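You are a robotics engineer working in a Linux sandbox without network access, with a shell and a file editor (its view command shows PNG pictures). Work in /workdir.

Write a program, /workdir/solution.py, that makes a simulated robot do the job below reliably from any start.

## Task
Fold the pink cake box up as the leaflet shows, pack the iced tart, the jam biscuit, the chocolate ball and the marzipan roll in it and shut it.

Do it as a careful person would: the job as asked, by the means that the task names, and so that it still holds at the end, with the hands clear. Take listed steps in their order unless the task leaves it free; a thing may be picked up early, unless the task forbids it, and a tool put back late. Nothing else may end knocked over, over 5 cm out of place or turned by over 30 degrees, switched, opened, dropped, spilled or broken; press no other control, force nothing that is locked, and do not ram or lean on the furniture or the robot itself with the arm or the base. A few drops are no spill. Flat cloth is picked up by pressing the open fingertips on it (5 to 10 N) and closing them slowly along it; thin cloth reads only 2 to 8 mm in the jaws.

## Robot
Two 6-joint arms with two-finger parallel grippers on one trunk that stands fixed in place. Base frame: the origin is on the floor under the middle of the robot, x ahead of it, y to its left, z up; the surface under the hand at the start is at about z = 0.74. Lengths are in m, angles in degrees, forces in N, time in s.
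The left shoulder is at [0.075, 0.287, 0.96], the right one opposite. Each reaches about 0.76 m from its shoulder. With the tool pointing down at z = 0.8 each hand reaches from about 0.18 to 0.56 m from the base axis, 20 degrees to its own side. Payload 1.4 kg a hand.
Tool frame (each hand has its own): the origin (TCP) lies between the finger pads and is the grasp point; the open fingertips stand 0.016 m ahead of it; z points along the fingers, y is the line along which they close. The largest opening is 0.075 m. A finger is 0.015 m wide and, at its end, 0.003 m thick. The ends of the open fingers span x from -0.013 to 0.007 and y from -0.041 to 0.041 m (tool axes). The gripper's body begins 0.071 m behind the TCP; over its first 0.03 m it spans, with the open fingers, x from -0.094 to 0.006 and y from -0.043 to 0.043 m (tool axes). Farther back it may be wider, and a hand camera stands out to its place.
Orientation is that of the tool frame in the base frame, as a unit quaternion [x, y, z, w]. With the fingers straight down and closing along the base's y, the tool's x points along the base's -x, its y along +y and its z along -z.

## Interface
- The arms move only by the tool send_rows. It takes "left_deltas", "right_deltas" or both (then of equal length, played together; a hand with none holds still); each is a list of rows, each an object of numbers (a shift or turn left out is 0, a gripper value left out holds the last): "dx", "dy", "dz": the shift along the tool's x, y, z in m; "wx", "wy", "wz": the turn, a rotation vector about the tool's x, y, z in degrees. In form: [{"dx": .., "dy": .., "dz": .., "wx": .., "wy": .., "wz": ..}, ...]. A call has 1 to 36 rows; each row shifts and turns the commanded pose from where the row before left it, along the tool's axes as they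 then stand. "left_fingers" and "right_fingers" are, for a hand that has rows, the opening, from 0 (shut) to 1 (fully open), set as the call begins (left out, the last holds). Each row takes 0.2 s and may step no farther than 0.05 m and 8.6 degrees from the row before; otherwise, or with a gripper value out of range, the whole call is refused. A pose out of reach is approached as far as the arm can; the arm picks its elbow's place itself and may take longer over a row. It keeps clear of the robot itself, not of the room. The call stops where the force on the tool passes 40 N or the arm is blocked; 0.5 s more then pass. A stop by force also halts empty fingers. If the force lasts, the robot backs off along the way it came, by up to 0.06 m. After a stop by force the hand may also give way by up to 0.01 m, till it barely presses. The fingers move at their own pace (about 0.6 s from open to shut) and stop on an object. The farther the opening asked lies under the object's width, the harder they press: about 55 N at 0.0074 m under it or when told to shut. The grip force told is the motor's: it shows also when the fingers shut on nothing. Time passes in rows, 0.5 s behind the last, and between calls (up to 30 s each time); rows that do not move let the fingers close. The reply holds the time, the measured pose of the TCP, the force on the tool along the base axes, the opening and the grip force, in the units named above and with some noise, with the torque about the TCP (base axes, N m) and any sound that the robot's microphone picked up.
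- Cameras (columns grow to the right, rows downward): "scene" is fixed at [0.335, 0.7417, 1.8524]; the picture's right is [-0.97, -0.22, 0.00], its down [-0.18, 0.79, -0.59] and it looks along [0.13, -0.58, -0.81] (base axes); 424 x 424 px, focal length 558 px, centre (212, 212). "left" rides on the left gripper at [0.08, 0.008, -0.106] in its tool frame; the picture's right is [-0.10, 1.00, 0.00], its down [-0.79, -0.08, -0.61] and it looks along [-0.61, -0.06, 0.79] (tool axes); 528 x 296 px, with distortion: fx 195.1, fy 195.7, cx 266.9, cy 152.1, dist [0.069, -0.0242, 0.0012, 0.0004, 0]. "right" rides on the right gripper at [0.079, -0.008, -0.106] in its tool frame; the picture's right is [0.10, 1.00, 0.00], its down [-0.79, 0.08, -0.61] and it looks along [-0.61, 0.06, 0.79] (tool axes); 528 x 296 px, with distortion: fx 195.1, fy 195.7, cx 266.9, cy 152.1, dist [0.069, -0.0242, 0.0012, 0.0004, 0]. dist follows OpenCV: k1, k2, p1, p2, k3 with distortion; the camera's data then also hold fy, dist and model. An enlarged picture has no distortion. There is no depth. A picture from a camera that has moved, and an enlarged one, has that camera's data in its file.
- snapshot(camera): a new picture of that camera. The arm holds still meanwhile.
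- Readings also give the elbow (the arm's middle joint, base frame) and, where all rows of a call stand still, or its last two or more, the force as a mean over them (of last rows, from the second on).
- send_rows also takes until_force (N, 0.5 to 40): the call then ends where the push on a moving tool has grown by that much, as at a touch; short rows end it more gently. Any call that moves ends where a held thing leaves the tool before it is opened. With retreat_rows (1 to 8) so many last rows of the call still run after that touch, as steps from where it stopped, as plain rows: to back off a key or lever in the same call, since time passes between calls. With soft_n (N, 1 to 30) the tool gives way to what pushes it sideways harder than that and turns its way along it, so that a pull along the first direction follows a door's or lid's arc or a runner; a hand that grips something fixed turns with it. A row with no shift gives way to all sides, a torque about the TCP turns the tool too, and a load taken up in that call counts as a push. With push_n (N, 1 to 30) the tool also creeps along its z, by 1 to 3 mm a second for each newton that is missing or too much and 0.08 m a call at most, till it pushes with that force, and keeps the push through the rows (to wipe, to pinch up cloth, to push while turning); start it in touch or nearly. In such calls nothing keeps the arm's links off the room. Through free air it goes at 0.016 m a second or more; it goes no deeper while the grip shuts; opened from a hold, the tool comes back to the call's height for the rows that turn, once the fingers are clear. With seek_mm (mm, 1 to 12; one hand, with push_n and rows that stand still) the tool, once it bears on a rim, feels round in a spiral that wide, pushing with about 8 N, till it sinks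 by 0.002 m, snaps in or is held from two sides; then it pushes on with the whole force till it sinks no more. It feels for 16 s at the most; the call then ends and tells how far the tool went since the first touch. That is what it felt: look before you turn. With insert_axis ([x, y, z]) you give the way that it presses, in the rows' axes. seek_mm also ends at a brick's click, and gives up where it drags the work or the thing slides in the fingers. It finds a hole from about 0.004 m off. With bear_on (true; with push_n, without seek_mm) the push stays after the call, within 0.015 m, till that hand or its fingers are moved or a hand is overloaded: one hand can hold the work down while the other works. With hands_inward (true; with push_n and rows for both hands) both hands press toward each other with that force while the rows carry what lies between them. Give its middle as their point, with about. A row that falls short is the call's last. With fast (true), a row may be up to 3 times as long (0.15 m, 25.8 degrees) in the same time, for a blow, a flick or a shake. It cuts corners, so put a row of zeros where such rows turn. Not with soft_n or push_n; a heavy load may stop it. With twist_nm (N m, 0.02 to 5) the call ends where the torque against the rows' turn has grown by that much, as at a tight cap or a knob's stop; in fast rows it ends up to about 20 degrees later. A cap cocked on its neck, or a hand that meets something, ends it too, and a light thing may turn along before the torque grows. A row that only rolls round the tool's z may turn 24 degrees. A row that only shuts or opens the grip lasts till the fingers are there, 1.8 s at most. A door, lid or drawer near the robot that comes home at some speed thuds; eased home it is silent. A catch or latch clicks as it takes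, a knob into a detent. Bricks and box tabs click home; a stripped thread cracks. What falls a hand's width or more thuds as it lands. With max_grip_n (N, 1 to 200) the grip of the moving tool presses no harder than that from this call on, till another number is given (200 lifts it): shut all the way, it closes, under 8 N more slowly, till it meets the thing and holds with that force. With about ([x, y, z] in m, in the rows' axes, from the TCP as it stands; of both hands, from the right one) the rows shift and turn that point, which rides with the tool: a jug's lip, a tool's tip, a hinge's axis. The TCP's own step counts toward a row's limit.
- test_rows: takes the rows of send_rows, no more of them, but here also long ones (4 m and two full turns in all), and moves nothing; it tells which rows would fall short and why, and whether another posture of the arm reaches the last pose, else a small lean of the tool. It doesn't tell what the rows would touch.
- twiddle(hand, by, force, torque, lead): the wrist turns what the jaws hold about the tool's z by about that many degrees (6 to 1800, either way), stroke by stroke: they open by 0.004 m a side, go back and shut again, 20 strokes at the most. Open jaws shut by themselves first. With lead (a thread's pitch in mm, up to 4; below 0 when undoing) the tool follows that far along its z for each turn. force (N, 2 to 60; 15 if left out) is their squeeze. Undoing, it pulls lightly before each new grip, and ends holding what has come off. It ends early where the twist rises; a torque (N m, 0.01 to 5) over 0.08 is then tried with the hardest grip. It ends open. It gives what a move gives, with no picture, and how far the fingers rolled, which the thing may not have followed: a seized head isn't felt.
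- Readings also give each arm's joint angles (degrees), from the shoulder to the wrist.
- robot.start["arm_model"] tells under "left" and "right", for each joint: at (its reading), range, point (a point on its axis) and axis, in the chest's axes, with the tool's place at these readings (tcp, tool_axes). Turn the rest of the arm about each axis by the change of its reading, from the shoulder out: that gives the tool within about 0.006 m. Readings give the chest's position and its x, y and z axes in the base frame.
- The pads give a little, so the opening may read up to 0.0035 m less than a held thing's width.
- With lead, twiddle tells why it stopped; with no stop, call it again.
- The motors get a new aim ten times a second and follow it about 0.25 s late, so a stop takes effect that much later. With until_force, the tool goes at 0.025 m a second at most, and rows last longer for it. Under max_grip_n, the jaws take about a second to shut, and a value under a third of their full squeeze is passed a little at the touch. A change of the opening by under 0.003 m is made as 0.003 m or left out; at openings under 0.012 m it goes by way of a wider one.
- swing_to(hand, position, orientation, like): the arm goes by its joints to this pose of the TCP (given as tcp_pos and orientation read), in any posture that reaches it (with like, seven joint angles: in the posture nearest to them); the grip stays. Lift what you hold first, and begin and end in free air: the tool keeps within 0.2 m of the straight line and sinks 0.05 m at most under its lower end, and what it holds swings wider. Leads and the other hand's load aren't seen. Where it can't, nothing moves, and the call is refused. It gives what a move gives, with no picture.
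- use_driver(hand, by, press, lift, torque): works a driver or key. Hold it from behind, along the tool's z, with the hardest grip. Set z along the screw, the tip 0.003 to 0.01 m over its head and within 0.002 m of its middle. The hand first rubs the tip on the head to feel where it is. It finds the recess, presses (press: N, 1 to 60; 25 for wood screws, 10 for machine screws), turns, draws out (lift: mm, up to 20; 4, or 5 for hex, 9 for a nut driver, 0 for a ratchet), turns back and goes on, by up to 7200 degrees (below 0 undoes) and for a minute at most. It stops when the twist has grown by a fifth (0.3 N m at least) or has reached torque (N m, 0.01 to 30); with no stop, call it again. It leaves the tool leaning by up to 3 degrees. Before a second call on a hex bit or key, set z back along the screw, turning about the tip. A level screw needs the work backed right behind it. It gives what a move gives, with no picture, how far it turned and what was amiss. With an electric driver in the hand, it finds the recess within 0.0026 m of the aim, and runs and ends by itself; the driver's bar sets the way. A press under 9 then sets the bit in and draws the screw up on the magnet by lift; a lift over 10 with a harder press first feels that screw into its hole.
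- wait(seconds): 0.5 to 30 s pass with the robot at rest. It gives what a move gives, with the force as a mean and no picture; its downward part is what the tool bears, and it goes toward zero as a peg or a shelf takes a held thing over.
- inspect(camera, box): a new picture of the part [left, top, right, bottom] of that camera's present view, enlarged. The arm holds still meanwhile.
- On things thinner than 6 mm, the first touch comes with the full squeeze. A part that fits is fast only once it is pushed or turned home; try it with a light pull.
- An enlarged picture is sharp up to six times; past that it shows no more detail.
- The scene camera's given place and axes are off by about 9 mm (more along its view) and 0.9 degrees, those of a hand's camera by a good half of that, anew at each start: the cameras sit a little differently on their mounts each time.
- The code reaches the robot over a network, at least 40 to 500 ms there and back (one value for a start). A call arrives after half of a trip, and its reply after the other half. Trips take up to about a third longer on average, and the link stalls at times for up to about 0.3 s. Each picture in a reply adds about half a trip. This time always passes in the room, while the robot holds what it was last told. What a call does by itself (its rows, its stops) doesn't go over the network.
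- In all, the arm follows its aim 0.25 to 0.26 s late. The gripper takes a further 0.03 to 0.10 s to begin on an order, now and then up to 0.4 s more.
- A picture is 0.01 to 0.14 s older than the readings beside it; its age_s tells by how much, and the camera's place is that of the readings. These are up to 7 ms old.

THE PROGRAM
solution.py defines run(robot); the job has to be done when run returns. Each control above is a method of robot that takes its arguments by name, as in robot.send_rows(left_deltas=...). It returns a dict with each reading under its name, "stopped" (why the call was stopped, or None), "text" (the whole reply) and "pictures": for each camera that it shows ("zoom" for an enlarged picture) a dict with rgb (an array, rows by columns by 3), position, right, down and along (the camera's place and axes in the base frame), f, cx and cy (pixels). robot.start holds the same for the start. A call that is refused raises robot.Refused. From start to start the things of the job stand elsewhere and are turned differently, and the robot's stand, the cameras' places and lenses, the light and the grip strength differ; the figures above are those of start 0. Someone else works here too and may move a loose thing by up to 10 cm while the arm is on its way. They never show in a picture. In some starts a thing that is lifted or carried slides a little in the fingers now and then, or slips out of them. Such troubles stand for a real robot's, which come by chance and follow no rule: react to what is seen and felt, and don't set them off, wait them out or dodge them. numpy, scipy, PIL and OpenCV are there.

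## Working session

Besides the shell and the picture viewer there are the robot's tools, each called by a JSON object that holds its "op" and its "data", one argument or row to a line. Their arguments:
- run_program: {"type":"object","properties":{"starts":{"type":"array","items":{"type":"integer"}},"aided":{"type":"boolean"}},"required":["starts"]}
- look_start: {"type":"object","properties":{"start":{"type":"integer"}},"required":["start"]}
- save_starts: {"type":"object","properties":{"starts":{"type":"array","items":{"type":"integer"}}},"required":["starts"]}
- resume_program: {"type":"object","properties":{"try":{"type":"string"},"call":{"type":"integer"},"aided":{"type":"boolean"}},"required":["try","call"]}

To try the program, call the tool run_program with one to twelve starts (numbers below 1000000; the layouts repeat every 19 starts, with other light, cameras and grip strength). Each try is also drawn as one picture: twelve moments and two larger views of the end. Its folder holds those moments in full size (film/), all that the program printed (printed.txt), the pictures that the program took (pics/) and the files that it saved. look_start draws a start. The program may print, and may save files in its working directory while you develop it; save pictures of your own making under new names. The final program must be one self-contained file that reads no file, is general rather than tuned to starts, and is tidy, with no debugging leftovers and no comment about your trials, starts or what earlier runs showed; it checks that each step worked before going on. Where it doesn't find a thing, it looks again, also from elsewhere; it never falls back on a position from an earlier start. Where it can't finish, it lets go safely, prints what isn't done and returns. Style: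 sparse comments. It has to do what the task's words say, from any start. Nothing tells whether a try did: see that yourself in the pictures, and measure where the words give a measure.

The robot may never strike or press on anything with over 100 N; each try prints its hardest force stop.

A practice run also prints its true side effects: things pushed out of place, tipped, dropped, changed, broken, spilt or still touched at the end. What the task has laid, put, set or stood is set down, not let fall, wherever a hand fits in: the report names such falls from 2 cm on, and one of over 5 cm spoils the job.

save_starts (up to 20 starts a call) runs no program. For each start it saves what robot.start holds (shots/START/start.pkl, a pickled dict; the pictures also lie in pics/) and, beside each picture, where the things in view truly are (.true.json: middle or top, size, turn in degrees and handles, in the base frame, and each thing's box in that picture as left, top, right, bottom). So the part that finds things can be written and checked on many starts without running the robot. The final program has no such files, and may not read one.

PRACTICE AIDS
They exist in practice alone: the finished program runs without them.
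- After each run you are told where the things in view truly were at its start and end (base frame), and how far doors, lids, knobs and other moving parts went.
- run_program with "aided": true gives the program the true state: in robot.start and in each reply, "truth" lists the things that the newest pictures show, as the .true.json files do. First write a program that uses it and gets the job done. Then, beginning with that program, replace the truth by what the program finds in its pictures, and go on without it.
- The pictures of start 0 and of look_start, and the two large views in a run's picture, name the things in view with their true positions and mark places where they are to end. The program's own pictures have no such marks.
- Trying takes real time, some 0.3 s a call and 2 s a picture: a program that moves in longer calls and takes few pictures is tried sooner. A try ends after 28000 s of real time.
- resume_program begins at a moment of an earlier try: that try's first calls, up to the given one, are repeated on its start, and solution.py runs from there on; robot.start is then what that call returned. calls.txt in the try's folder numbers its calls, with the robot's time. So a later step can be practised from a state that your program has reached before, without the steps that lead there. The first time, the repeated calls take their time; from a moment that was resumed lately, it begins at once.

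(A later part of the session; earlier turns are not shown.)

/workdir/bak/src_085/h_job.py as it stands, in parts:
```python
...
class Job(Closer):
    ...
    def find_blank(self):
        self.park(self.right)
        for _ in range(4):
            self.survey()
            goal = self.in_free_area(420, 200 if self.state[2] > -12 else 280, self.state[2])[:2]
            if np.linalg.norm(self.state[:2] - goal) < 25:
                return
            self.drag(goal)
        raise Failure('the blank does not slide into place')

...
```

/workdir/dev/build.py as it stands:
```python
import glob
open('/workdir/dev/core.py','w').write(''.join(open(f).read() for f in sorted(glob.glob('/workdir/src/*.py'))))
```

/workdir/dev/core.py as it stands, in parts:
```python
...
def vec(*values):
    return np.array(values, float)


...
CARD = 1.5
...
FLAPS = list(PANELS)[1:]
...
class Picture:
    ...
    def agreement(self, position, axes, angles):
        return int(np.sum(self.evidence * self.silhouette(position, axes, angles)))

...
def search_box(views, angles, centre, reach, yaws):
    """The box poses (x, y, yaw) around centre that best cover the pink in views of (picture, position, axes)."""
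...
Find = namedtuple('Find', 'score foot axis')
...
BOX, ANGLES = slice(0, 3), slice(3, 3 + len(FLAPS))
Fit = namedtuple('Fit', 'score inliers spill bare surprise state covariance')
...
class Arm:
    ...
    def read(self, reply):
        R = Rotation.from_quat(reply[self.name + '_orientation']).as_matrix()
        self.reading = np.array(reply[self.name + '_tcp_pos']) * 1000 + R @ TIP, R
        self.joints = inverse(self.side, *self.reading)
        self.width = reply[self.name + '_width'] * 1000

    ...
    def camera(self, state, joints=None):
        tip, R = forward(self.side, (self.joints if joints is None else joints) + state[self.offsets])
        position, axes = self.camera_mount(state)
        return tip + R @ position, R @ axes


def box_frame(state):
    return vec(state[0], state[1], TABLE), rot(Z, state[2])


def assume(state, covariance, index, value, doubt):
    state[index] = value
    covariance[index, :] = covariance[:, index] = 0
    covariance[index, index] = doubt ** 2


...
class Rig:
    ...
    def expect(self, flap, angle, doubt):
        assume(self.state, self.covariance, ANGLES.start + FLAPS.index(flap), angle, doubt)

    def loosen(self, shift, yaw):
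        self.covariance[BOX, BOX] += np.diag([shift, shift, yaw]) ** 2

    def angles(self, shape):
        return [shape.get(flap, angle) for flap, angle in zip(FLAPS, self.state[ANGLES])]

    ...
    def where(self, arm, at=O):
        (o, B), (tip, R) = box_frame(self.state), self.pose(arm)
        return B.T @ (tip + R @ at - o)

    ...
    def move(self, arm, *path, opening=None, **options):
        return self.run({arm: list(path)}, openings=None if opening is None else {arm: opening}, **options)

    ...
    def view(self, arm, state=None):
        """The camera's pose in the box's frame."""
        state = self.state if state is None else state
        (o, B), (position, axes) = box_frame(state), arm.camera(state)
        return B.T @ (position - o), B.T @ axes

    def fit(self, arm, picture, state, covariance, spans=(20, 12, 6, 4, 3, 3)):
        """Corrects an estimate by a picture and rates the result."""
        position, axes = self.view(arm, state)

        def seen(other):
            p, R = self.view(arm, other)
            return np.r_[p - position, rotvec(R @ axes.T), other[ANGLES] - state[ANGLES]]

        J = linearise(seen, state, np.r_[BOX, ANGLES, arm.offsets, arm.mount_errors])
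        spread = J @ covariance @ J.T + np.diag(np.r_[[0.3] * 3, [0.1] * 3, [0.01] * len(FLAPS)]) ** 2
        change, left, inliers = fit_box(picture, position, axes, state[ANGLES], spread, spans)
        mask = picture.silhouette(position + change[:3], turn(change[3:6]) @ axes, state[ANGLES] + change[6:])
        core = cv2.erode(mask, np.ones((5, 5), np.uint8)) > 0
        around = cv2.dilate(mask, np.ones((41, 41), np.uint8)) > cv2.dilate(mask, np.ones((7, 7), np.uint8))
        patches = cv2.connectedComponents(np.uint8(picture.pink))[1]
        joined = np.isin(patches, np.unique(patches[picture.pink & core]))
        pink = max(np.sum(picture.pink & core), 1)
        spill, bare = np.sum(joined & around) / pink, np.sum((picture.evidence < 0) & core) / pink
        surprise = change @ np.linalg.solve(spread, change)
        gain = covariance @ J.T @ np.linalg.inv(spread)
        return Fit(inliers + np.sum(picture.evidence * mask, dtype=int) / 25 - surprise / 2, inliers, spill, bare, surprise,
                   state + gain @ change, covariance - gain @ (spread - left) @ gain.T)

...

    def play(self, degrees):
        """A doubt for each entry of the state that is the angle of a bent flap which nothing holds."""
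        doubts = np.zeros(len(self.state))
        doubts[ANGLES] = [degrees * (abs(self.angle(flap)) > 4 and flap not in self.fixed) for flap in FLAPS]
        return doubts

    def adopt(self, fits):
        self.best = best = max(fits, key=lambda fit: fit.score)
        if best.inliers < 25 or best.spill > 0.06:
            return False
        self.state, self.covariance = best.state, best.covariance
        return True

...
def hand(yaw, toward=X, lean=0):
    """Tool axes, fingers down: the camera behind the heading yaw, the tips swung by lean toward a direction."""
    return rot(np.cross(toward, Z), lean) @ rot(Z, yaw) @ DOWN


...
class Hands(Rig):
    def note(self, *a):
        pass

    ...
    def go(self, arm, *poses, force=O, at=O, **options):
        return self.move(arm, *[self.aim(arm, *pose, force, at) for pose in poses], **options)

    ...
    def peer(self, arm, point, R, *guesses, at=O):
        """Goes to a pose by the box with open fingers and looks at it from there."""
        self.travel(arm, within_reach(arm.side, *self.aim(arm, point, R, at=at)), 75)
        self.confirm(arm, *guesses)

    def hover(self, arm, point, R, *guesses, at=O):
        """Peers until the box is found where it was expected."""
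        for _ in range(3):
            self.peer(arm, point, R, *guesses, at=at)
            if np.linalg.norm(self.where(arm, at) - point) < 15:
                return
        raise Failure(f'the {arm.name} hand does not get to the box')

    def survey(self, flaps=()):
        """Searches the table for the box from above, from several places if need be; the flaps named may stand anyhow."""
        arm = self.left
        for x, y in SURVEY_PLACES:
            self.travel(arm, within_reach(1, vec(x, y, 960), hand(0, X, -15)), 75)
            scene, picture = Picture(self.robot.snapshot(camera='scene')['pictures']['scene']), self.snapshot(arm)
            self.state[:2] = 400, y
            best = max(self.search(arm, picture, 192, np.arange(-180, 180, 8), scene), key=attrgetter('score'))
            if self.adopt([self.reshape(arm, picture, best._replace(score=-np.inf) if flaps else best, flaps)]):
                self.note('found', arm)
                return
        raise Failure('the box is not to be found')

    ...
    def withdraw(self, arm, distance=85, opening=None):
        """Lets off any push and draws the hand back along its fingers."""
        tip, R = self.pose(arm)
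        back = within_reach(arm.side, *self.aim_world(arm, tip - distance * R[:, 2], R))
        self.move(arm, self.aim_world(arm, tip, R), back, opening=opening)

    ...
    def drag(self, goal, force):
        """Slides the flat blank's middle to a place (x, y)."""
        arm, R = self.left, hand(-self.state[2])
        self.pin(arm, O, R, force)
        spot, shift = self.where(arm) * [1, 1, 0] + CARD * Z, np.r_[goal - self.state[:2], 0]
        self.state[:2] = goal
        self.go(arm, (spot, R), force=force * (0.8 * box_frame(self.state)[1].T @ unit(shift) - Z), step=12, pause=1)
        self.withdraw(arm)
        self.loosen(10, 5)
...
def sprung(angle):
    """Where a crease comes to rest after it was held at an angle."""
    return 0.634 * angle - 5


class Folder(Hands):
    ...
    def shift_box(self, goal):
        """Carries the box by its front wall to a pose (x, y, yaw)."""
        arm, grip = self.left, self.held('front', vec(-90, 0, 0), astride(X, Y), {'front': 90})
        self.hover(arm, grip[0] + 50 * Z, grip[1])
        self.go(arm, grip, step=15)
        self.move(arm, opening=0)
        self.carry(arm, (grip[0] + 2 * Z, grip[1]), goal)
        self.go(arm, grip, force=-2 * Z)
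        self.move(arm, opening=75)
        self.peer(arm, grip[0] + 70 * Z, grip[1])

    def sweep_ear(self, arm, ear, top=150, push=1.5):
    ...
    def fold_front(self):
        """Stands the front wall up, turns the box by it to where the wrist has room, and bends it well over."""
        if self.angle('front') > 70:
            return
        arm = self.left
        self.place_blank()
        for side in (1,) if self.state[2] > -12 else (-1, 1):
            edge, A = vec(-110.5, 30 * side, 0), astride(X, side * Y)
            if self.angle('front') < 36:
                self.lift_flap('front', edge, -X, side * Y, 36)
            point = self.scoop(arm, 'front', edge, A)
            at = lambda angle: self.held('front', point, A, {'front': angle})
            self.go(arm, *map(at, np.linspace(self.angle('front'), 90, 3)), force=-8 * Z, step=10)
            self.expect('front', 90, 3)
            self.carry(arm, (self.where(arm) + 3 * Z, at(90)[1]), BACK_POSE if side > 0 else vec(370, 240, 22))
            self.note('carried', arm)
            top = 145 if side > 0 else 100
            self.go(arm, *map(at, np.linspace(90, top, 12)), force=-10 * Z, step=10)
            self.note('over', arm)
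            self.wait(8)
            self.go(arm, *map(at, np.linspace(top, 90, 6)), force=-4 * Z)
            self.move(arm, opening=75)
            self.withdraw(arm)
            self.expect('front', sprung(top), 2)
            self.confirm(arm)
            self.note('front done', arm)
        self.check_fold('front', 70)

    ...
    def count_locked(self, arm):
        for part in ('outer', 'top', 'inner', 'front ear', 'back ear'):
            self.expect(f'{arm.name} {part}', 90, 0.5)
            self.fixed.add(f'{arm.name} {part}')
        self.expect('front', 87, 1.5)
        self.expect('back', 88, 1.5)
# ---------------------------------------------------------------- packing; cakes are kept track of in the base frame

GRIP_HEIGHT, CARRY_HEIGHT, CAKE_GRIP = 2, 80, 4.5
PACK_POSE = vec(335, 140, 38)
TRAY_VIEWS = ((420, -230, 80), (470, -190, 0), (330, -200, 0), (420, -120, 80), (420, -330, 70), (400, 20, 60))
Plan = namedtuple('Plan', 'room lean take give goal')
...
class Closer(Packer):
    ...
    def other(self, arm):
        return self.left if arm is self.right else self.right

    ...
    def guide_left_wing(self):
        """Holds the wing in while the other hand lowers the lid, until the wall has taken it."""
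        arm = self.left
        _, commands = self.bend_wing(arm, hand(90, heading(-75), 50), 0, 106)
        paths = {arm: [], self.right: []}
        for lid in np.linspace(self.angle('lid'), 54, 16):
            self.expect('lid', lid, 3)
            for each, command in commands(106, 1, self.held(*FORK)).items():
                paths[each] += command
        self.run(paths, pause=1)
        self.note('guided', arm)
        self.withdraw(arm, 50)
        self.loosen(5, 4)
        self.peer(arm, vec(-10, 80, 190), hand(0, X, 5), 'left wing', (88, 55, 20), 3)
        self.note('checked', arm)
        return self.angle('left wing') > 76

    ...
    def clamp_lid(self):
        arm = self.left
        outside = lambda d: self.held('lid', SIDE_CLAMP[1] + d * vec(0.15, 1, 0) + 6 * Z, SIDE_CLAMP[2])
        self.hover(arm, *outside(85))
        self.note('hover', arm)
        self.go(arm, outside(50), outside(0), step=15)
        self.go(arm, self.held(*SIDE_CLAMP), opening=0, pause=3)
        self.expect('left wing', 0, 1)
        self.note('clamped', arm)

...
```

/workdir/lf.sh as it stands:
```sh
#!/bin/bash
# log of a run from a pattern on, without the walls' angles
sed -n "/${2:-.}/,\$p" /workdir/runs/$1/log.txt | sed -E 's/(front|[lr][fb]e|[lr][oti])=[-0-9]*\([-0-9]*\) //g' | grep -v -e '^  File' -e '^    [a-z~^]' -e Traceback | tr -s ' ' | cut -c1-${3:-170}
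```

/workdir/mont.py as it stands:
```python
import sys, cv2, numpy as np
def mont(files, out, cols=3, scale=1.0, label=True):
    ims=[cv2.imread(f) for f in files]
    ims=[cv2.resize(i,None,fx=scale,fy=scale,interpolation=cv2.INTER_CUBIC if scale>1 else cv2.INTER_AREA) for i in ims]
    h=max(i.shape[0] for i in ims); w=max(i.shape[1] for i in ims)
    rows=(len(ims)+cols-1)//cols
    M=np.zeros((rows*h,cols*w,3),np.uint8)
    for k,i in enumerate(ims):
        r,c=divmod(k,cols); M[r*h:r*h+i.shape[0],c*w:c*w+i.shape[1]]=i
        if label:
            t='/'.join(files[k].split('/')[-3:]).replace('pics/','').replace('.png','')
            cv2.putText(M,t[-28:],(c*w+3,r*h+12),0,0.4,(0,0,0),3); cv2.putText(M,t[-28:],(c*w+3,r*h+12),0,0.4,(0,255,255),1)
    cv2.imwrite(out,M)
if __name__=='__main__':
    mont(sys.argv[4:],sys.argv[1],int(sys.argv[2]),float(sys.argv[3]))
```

View /workdir/m.png

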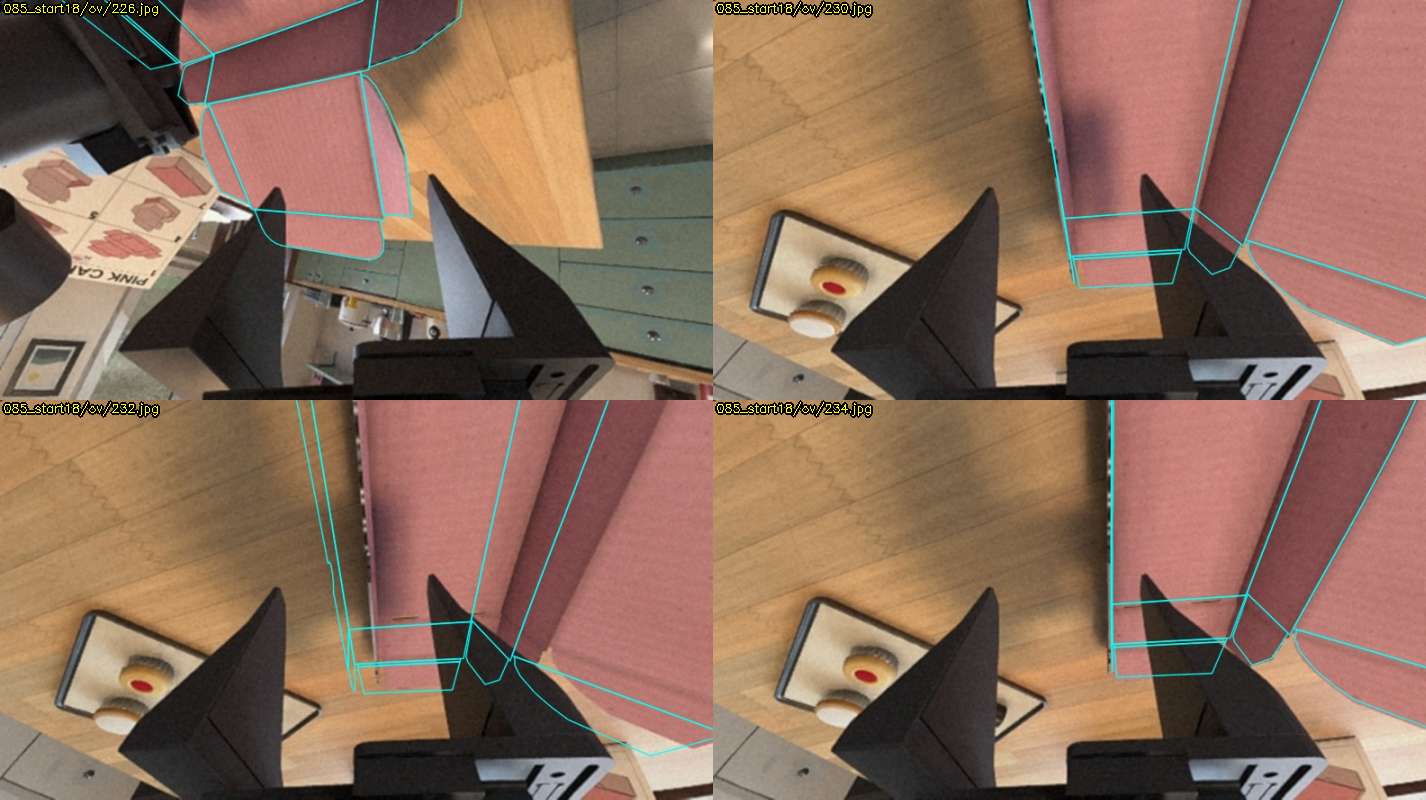

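```bash
cd /workdir && ./lf.sh 085_start5 'ck pack' 170 | head -16; grep -h ' found ' runs/085_start5/log.txt | cut -d'|' -f3 | tr '\n' ' ' | tr -s ' '; for d in runs/085_*; do echo -n "$(basename $d | cut -c10-): drags $(sed '/ck fold_front/q' $d/log.txt | grep -c ' found ') pinches $(sed '/ck fold_front/q' $d/log.txt | grep -c tilted)+$(sed -n '/ck fold_front/,/ck fold_back/p' $d/log.txt | grep -c tilted) lifts $(grep -c lifted $d/log.txt) slid $(grep -c ' slid ' $d/log.txt) picks $(grep -c ' grip ' $d/log.txt) guided $(grep -c guided $d/log.txt) searches $(grep -c -E 'look#.* (0\.[4-9]|[1-9]\.[0-9])s' $d/log.txt); "; done
```

```text
== ck pack call 501 t 1016.5
503 1023s hover l [ 99.6 152.8 105.9] f [ 0. -0. -0.] w75 | back=89(86) lid=-42(-38) lw=9(14) | [320 145 45] [332 141 38]
506 1028s clamped l [ 99. 70.2 103.6] f [ 3.1 -2.5 -4.5] w1 | back=89(86) lid=-42(-38) | [317 144 42] tilt3 [332 141 38]
 look#509 r ok=False shift 0 n116 sp0.134 bare0.01 su43 0.9s lid=35(-5)
RETRY 509 Failure('the box does not look as it should') ['shut', 'crease_lid', 'crease_tuck', 'hover', 'peer', 'confirm']
520 1058s found l [ 42.4 11.8 205.6] f [-0. -0. 0.] w75 | back=89(83) lid=-5(0) lw=9(8) | [312 164 5] [316 157 3]
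522 1073s hover l [ 62.2 157.2 118.3] f [ 0. -0. 0.] w75 | back=89(85) lid=-5(-1) lw=9(6) | [312 164 5] [318 160 3]
525 1078s clamped l [ 68.2 72.4 111.6] f [ 0.5 -0.5 -0.2] w1 | back=89(85) lid=-3(-1) | [316 165 3] [318 160 3]
528 1085s hover r [ 17.1 -148.9 162.9] f [-0. -0. 0.] w75 | back=89(86) lid=-8(-6) | [334 148 13] [346 144 10]
532 1091s gripped r [ 83.6 -48.3 189. ] f [0.7 0.9 0.1] w1 | back=89(86) lid=-8(-6) | [335 148 13] [346 144 10]
534 1097s swung r [ 86.7 -54.7 165.8] f [ 1.2 2.6 -0.5] w1 | back=89(86) lid=-19(-6) tuck=105(-1) | [340 147 12] tilt3 [346 144 10]
536 1104s held r [ 86.7 -54.8 165.8] f [ 1.3 2.7 -0.6] w1 | back=89(86) lid=-19(-6) tuck=105(-1) | [340 147 12] tilt2 [346 144 10]
541 1112s rest r [ 33. -114.9 205.3] f [ 1.4 1.9 -1.4] w75 | back=89(86) lid=-8(-5) tuck=62(60) | [341 147 12] [346 144 10]
543 1117s hover r [ 69.9 -150.4 143. ] f [ 0. 0. -0.] w75 | back=89(86) lid=-8(-6) tuck=62(60) | [341 147 12] [350 139 10]
547 1122s goal 23 lag 4 dr 2 push [0. 0. 0.5] r [ 68.1 -115.2 122. ] f [-0. 1. -0.7] w0 | lid=-8(-6) tuck=62(60) lw=3(0) rw=11(-0) | [337 149 9] [350 139 10]
549 1124s goal 44 lag 9 dr 2 push [0. 0.1 1.2] r [ 55.5 -112.8 123.4] f [ 0.8 3.6 -2. ] w0 | lid=-8(-6) tuck=62(60) lw=4(0) rw=26(-0) | [336 150 8] [350 139 10]
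 [488 182 28] [506 187 30] [389 206 26] [407 206 27] [316 236 24] [331 236 24] [391 229 26] [404 226 26] [303 239 23] [313 236 22] [372 236 25] [383 230 24] [347 239 24] [356 233 23] [347 239 24] [356 235 23] [312 164 5] [316 157 3] 1: drags 2 pinches 4+2 lifts 2 slid 2 picks 4 guided 1 searches 7; 12: drags 4 pinches 4+2 lifts 3 slid 3 picks 4 guided 1 searches 10; 13: drags 3 pinches 4+2 lifts 4 slid 2 picks 4 guided 1 searches 2; 15: drags 3 pinches 5+2 lifts 2 slid 2 picks 4 guided 1 searches 2; 16: drags 2 pinches 4+2 lifts 2 slid 3 picks 4 guided 1 searches 3; 18: drags 9 pinches 5+2 lifts 0 slid 0 picks 0 guided 0 searches 8; 2: drags 3 pinches 4+2 lifts 2 slid 4 picks 4 guided 1 searches 0; 3: drags 2 pinches 4+2 lifts 3 slid 2 picks 4 guided 1 searches 10; 4: drags 3 pinches 4+2 lifts 5 slid 3 picks 4 guided 1 searches 7; 5: drags 8 pinches 3+2 lifts 4 slid 2 picks 4 guided 1 searches 4; 6: drags 2 pinches 4+2 lifts 2 slid 4 picks 4 guided 1 searches 6; 7: drags 3 pinches 4+2 lifts 4 slid 2 picks 4 guided 1 searches 1; 
```

```bash
cd /workdir && python3 mont.py m.png 3 0.8 runs/085_start5/ov/509.jpg runs/085_start5/ov/510z.jpg runs/085_start5/ov/520.jpg 2>&1 | tail -1; ls runs/085_start5/ov | grep -E '^5[012]' | tr '\n' ' '; for d in runs/085_*; do echo -n "$(basename $d | cut -c10-): "; sed -n '/ck pack/,$p' $d/log.txt | grep -e clamped -e 'hover r' | head -2 | sed -E 's/.* (lid=[^ ]*).*\| (.*)/\1 \2/' | tr -s ' ' | tr '\n' ' '; echo; done
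```

```text
503.jpg 503.pkl 509.jpg 509.pkl 510z.jpg 522.jpg 522.pkl 528.jpg 528.pkl 1: lid=-42(-40) [342 129 38] [334 135 38] lid=-10(-8) [344 138 13] [341 148 13] 
12: lid=-44(-43) [343 134 37] [338 144 39] lid=-9(-6) [346 133 11] [341 143 12] 
13: lid=-41(-39) [342 134 37] [335 141 38] lid=-8(-8) [344 136 11] [338 146 12] 
15: lid=-42(-41) [340 142 39] [338 142 38] lid=-7(-7) [343 143 13] [344 143 13] 
16: lid=-42(-42) [341 121 35] [333 138 37] lid=-7(-6) [352 127 10] [345 147 13] 
18: 
2: lid=-41(-38) [337 152 39] [336 145 38] lid=-10(-7) [341 150 15] [344 144 13] 
3: lid=-42(-41) [343 142 39] [339 141 38] lid=-9(-9) [339 141 13] [335 139 11] 
4: lid=-44(-42) [354 131 37] [334 137 38] lid=-8(-4) [365 137 12] [346 146 13] 
5: lid=-42(-38) [317 144 42] tilt3 [332 141 38] lid=-3(-1) [316 165 3] [318 160 3] 
6: lid=-44(-39) [350 136 38] [339 142 39] lid=-11(-9) [348 136 12] [342 141 13] 
7: lid=-42(-42) [343 137 38] [337 142 39] lid=-6(-6) [355 141 13] [349 149 13] 
```

View /workdir/m.png

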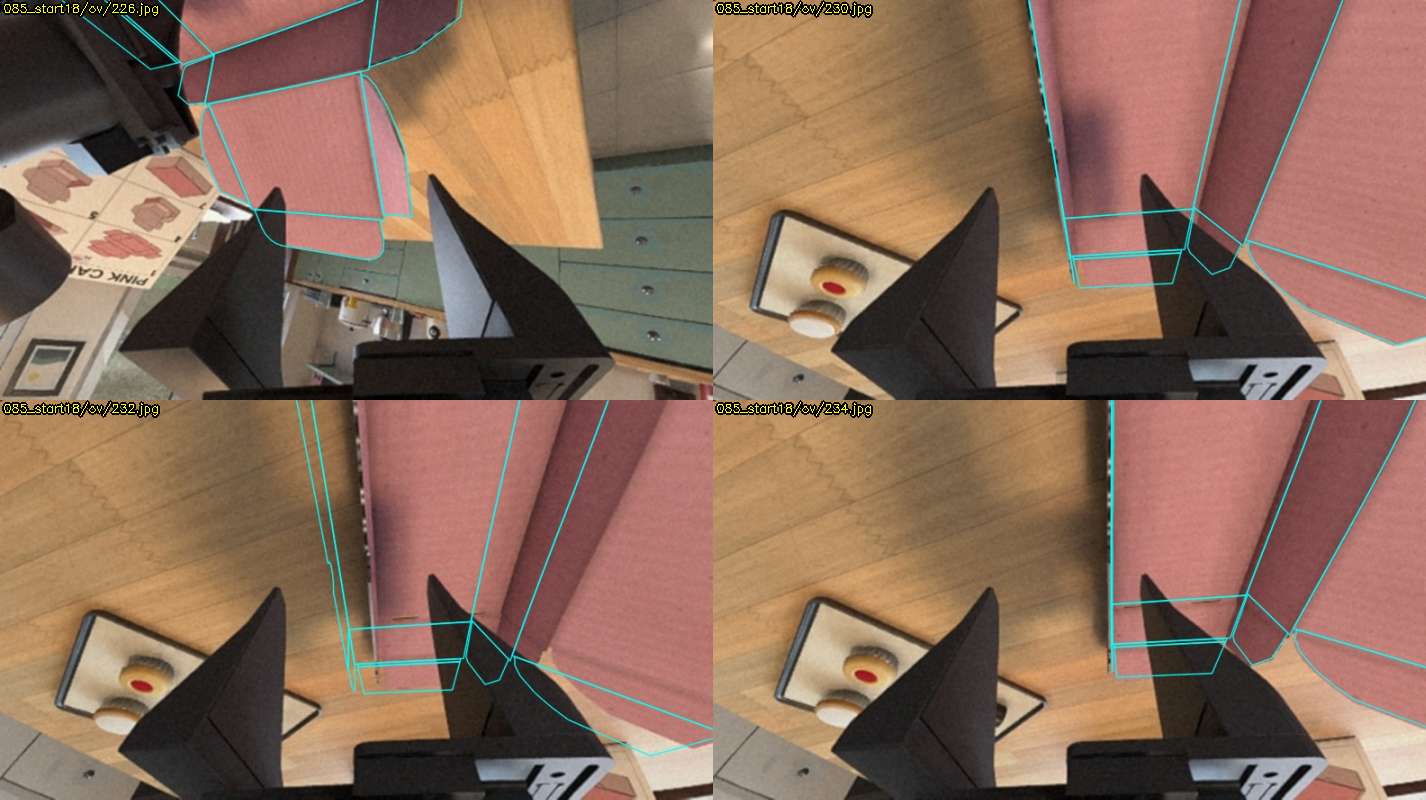

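```bash
cd /workdir && python3 mont.py m.png 3 0.7 runs/085_start5/ov/503.jpg runs/085_start5/ov/509.jpg runs/085_start5/ov/510z.jpg; grep -E '^\s*50[4-9]' runs/085_start5/calls.txt | cut -c1-120
```

```text
504 1026.1 s send_rows
505 1027.9 s send_rows
506 1028.2 s snapshot
507 1032.1 s send_rows
508 1036.2 s send_rows
509 1036.6 s snapshot
```

View /workdir/m.png

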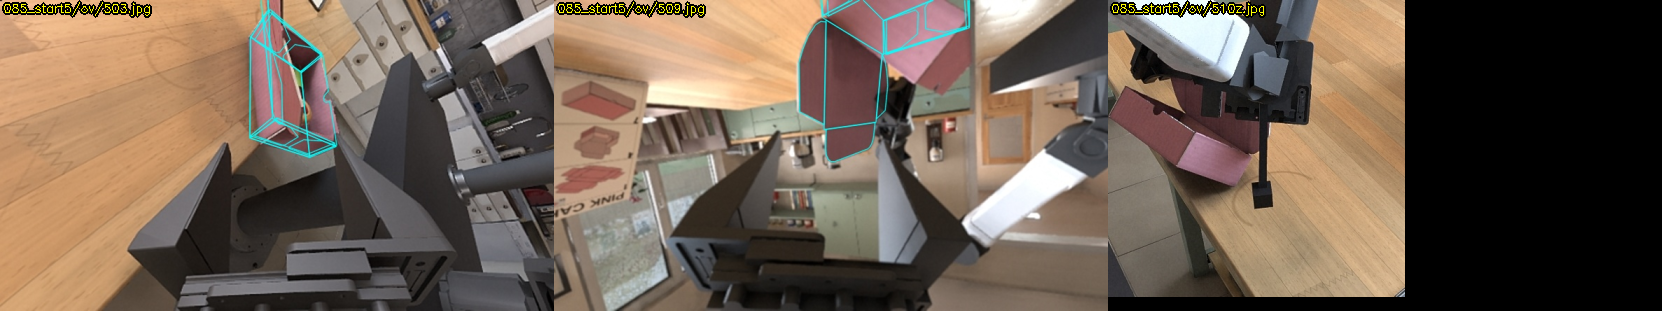

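```bash
cd /workdir && cat > dev/ed.py <<'E'
def sub(p,a,b,n=1):
    s=open(p).read(); assert s.count(a)>=1,(p,a); assert n==0 or s.count(a)==n,(p,a,s.count(a)); open(p,'w').write(s.replace(a,b))
def cut(p,a,b,new):
    s=open(p).read(); i=s.index(a); j=s.index(b,i) if b else len(s); open(p,'w').write(s[:i]+new+s[j:])
A,V,R,H,F,P,G,J=['/workdir/src/'+n+'.py' for n in 'a_geometry b_vision c_rig d_hands e_fold f_pack g_shut h_job'.split()]
E
cp -r src bak/src_086; python3 - <<'E'
import sys; sys.path.insert(0,'dev')
from ed import *
cut(R,"        gain = covariance @ J.T @ np.linalg.inv(spread)\n        return Fit","    def play(self",'''        gain, shift = covariance @ J.T @ np.linalg.inv(spread), 0 * state
        for _ in range(5):
            shift = gain @ (change - seen(state + shift) + J @ shift)
        return Fit(inliers + np.sum(picture.evidence * mask, dtype=int) / 25 - surprise / 2, inliers, spill, bare, surprise,
                   state + shift, covariance - gain @ (spread - left) @ gain.T)

    def refit(self, arm, picture, guess, shift, yaw, flaps=()):
        """Fits from a rough guess of the box's pose and of some flaps' angles."""
        state, covariance = self.state.copy(), self.covariance + np.diag(self.play(2.5)) ** 2
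        for i, doubt in zip([0, 1, 2] + [ANGLES.start + FLAPS.index(flap) for flap in flaps], [shift, shift, yaw] + [10] * len(flaps)):
            assume(state, covariance, i, guess[i], doubt)
        fit = self.fit(arm, picture, state, covariance, (30, 20, 12, 6, 4, 3, 3))
        return fit._replace(score=fit.score - 15)

    def search(self, arm, picture, reach, yaws, *more):
        """Fits for a box that may lie anywhere around."""
        views = [(picture, *arm.camera(self.state))] + [(each, each.position, each.axes) for each in more]
        return [self.refit(arm, picture, pose, 20, 8) for pose in search_box(views, self.state[ANGLES], self.state[BOX], reach, yaws)]

    def reshape(self, arm, picture, best, flaps):
        """Betters a poor fit by trying flaps at all sorts of angles, one after the other."""
        changed = set()
        for flap, angle in product(flaps * 2, range(-46, 93, 23)):
            if flap not in self.fixed and (angle >= 0 or flap == 'lid') and (best.spill > 0.004 or best.bare > 0.02):
                guess = best.state.copy()
                guess[ANGLES.start + FLAPS.index(flap)] = angle
                fit = self.refit(arm, picture, guess, 12, 4, changed | {flap})
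                if fit.score > best.score + 15:
                    best, changed = fit, changed | {flap}
        return best

''')
cut(H,"            best = max(self.search(arm, picture, 192","                self.note('found'",'''            best = max(self.search(arm, picture, 192, np.arange(-180, 180, 8), scene),
                       key=lambda fit: fit.score + scene.agreement(*box_view(fit.state, scene.position, scene.axes), fit.state[ANGLES]) / 25)
            if self.adopt([self.reshape(arm, picture, best, flaps)]):
''')
cut(R,"        state = self.state if state is None else state\n","\n    def fit(",'''        state = self.state if state is None else state
        return box_view(state, *arm.camera(state))
''')
sub(R,"def assume(",'''def box_view(state, position, axes):
    o, B = box_frame(state)
    return B.T @ (position - o), B.T @ axes


def assume(''')
sub(H,"""        for _ in range(3):
            self.peer(""","""        for _ in range(4):
            self.peer(""")
cut(H,"        spot, shift = self.where(arm)",None,'''        spot, pull = self.where(arm) * [1, 1, 0] + CARD * Z, O
        self.state[:2] = goal
        for _ in range(4):
            self.go(arm, (spot + pull, R), force=-force * Z, step=12, pause=1)
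            lag = (spot - self.where(arm)) * [1, 1, 0]
            if np.linalg.norm(lag) < 6:
                break
            pull = pull + lag
        self.withdraw(arm)
        self.loosen(10, 5)
''')
sub(F,"""        self.expect('front', 87, 1.5)
        self.expect('back', 88, 1.5)
""","""        self.expect('front', 87, 1.5)
        self.expect('back', 88, 1.5)
        if {'left outer', 'right outer'} <= self.fixed:
            for wall in ('front', 'back'):
                self.expect(wall, 89, 0.7)
                self.fixed.add(wall)
""")
sub(F,"self.expect('front', sprung(top), 2)","self.expect('front', sprung(top), 1)\n            self.loosen(3, 2)")
sub(P,"""        self.move(arm, opening=75)
        self.cakes[name] = Find(1, goal""","""        self.move(arm, opening=75)
        self.loosen(3, 2)
        self.cakes[name] = Find(1, goal""")
sub(G,"""        self.hover(arm, *outside(85))
""","""        self.loosen(5, 4)
        self.peer(arm, vec(20, 110, 170), hand(0, X, 30))
        self.hover(arm, *outside(85))
""")
E
python3 dev/build.py; for s in 1 5; do ./lf.sh 085_start$s 'chocolate ball plan' 130 | head -14 | grep -e saw -e down -e look -e offset | sed -E 's/\|.*\|/|/'; done; ./lf.sh 085_start5 'marzipan roll plan' 130 | sed '/ck pack/q' | grep -e down -e look -e plan| sed -E 's/\|.*\|/|/' | tail -6
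```

```text
383 608s saw 0.83 [2.3 3.7 0. ] None | [340 129 37] [333 136 38]
385 610s saw 0.79 [-2.2 -0.7 0. ] None | [340 129 37] [333 136 38]
389 621s offset 1.5 -1.3 -7.8 | [340 129 37] [333 136 38]
 look#393 r ok=True shift 7 n132 sp0.016 bare0.14 su11 0.8s
398 633s down r [28.1 45. 6.6] f [ 0.5 0.3 -1.8] w33 | [340 129 38] [333 136 38]
400 637s down r [26. 37.6 6.6] f [ 0.2 0. -1.5] w33 | [340 129 38] [333 136 38]
402 640s down r [21.9 30.4 6.5] f [ 0.1 -0. -1.4] w33 | [340 129 38] [333 136 38]
406 645s saw 0.59 [9.7 9.7 0. ] None | [340 129 38] [333 136 38]
408 649s saw 0.79 [1.5 4.5 0. ] 91.5 | [340 129 38] [333 136 38]
456 917s saw 0.80 [ 5.3 -3. 0. ] None | [324 141 39] [334 140 38]
458 919s saw 0.81 [-0.7 -0.8 0. ] None | [324 141 39] [334 140 38]
462 933s offset 1.7 -0.1 -4.2 | [324 141 39] [333 140 38]
 look#466 r ok=True shift 7 n31 sp0.009 bare0.25 su10 1.1s
471 950s down r [29.8 44.6 8.6] f [ 1.1 0.6 -2.7] w34 | [321 147 47] [333 140 38]
473 954s down r [26.2 37. 8.4] f [ 0.7 0.4 -2.3] w34 | [321 147 47] [333 140 38]
475 959s down r [23.1 32.1 7.5] f [ 0.4 0.3 -2. ] w34 | [321 147 47] [333 140 38]
479 966s saw 0.49 [16.4 20.2 0. ] None | [321 147 47] [333 140 38]
481 972s saw 0.67 [13.5 -6. 0. ] 15.0 | [321 147 47] [333 140 38]
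479 966s marzipan roll plan [ 12. 24. 16. 128.] | [321 147 47] [333 140 38]
 look#491 r ok=True shift 9 n82 sp0.025 bare0.13 su22 1.0s
496 1004s down r [-23.4 -39.5 3.4] f [ 0.4 0.2 -1.5] w22 | [321 147 47] [333 139 38]
```

```bash
cd /workdir && grep -h -e ' plan ' runs/085_start5/log.txt | cut -d'|' -f1; grep -h -e 'chocolate ball plan ' runs/085*/log.txt | cut -d'|' -f1 | cut -d'[' -f2 | tr -s ' ' | tr '\n' ';'; echo; grep -H ' down r' runs/085*/log.txt | awk -F'[][]' '{split($2,a," "); printf "%s ", a[3]}'; python3 mont.py m.png 3 0.7 runs/085_start5/ov/466.jpg runs/085_start5/ov/491.jpg runs/085_start1/ov/393.jpg
```

```text
412 826s iced tart plan [ 12.  24. -30.  38.] 
433 868s jam biscuit plan [13. 20.  0. 48.] 
454 910s chocolate ball plan [12. 28.  0. 48.] 
479 966s marzipan roll plan [ 12.  24.  16. 128.] 
12. 24. 20. 38.] ;12. 24. 20. 39.] ;12. 24. 70. 38.] ;12. 24. 70. 38.] ;12. 28. 10. 37.] ;12. 24. 40. 37.] ;12. 24. 0. 38.] ;12. 24. 20. 38.] ;12. 24. 70. 38.] ;12. 28. 0. 48.] ;12. 24. 70. 39.] ; 9. 24. -70. 38.] ;
1.6 2.8 6.6 6.6 6.5 3.3 1.4 1.8 2.1 -0.1 3.5 3.1 3.2 1.7 0.1 1. 0.9 -0.3 0.9 1.5 -0. 0.7 1.2 2.3 2.2 1.1 1.7 1.5 0.3 0.7 2. 1.8 1. 0.2 2.6 5.5 8.6 8.4 7.5 3.4 1.4 1.7 1.7 2.7 2.2 3. 3. 2.3 
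```

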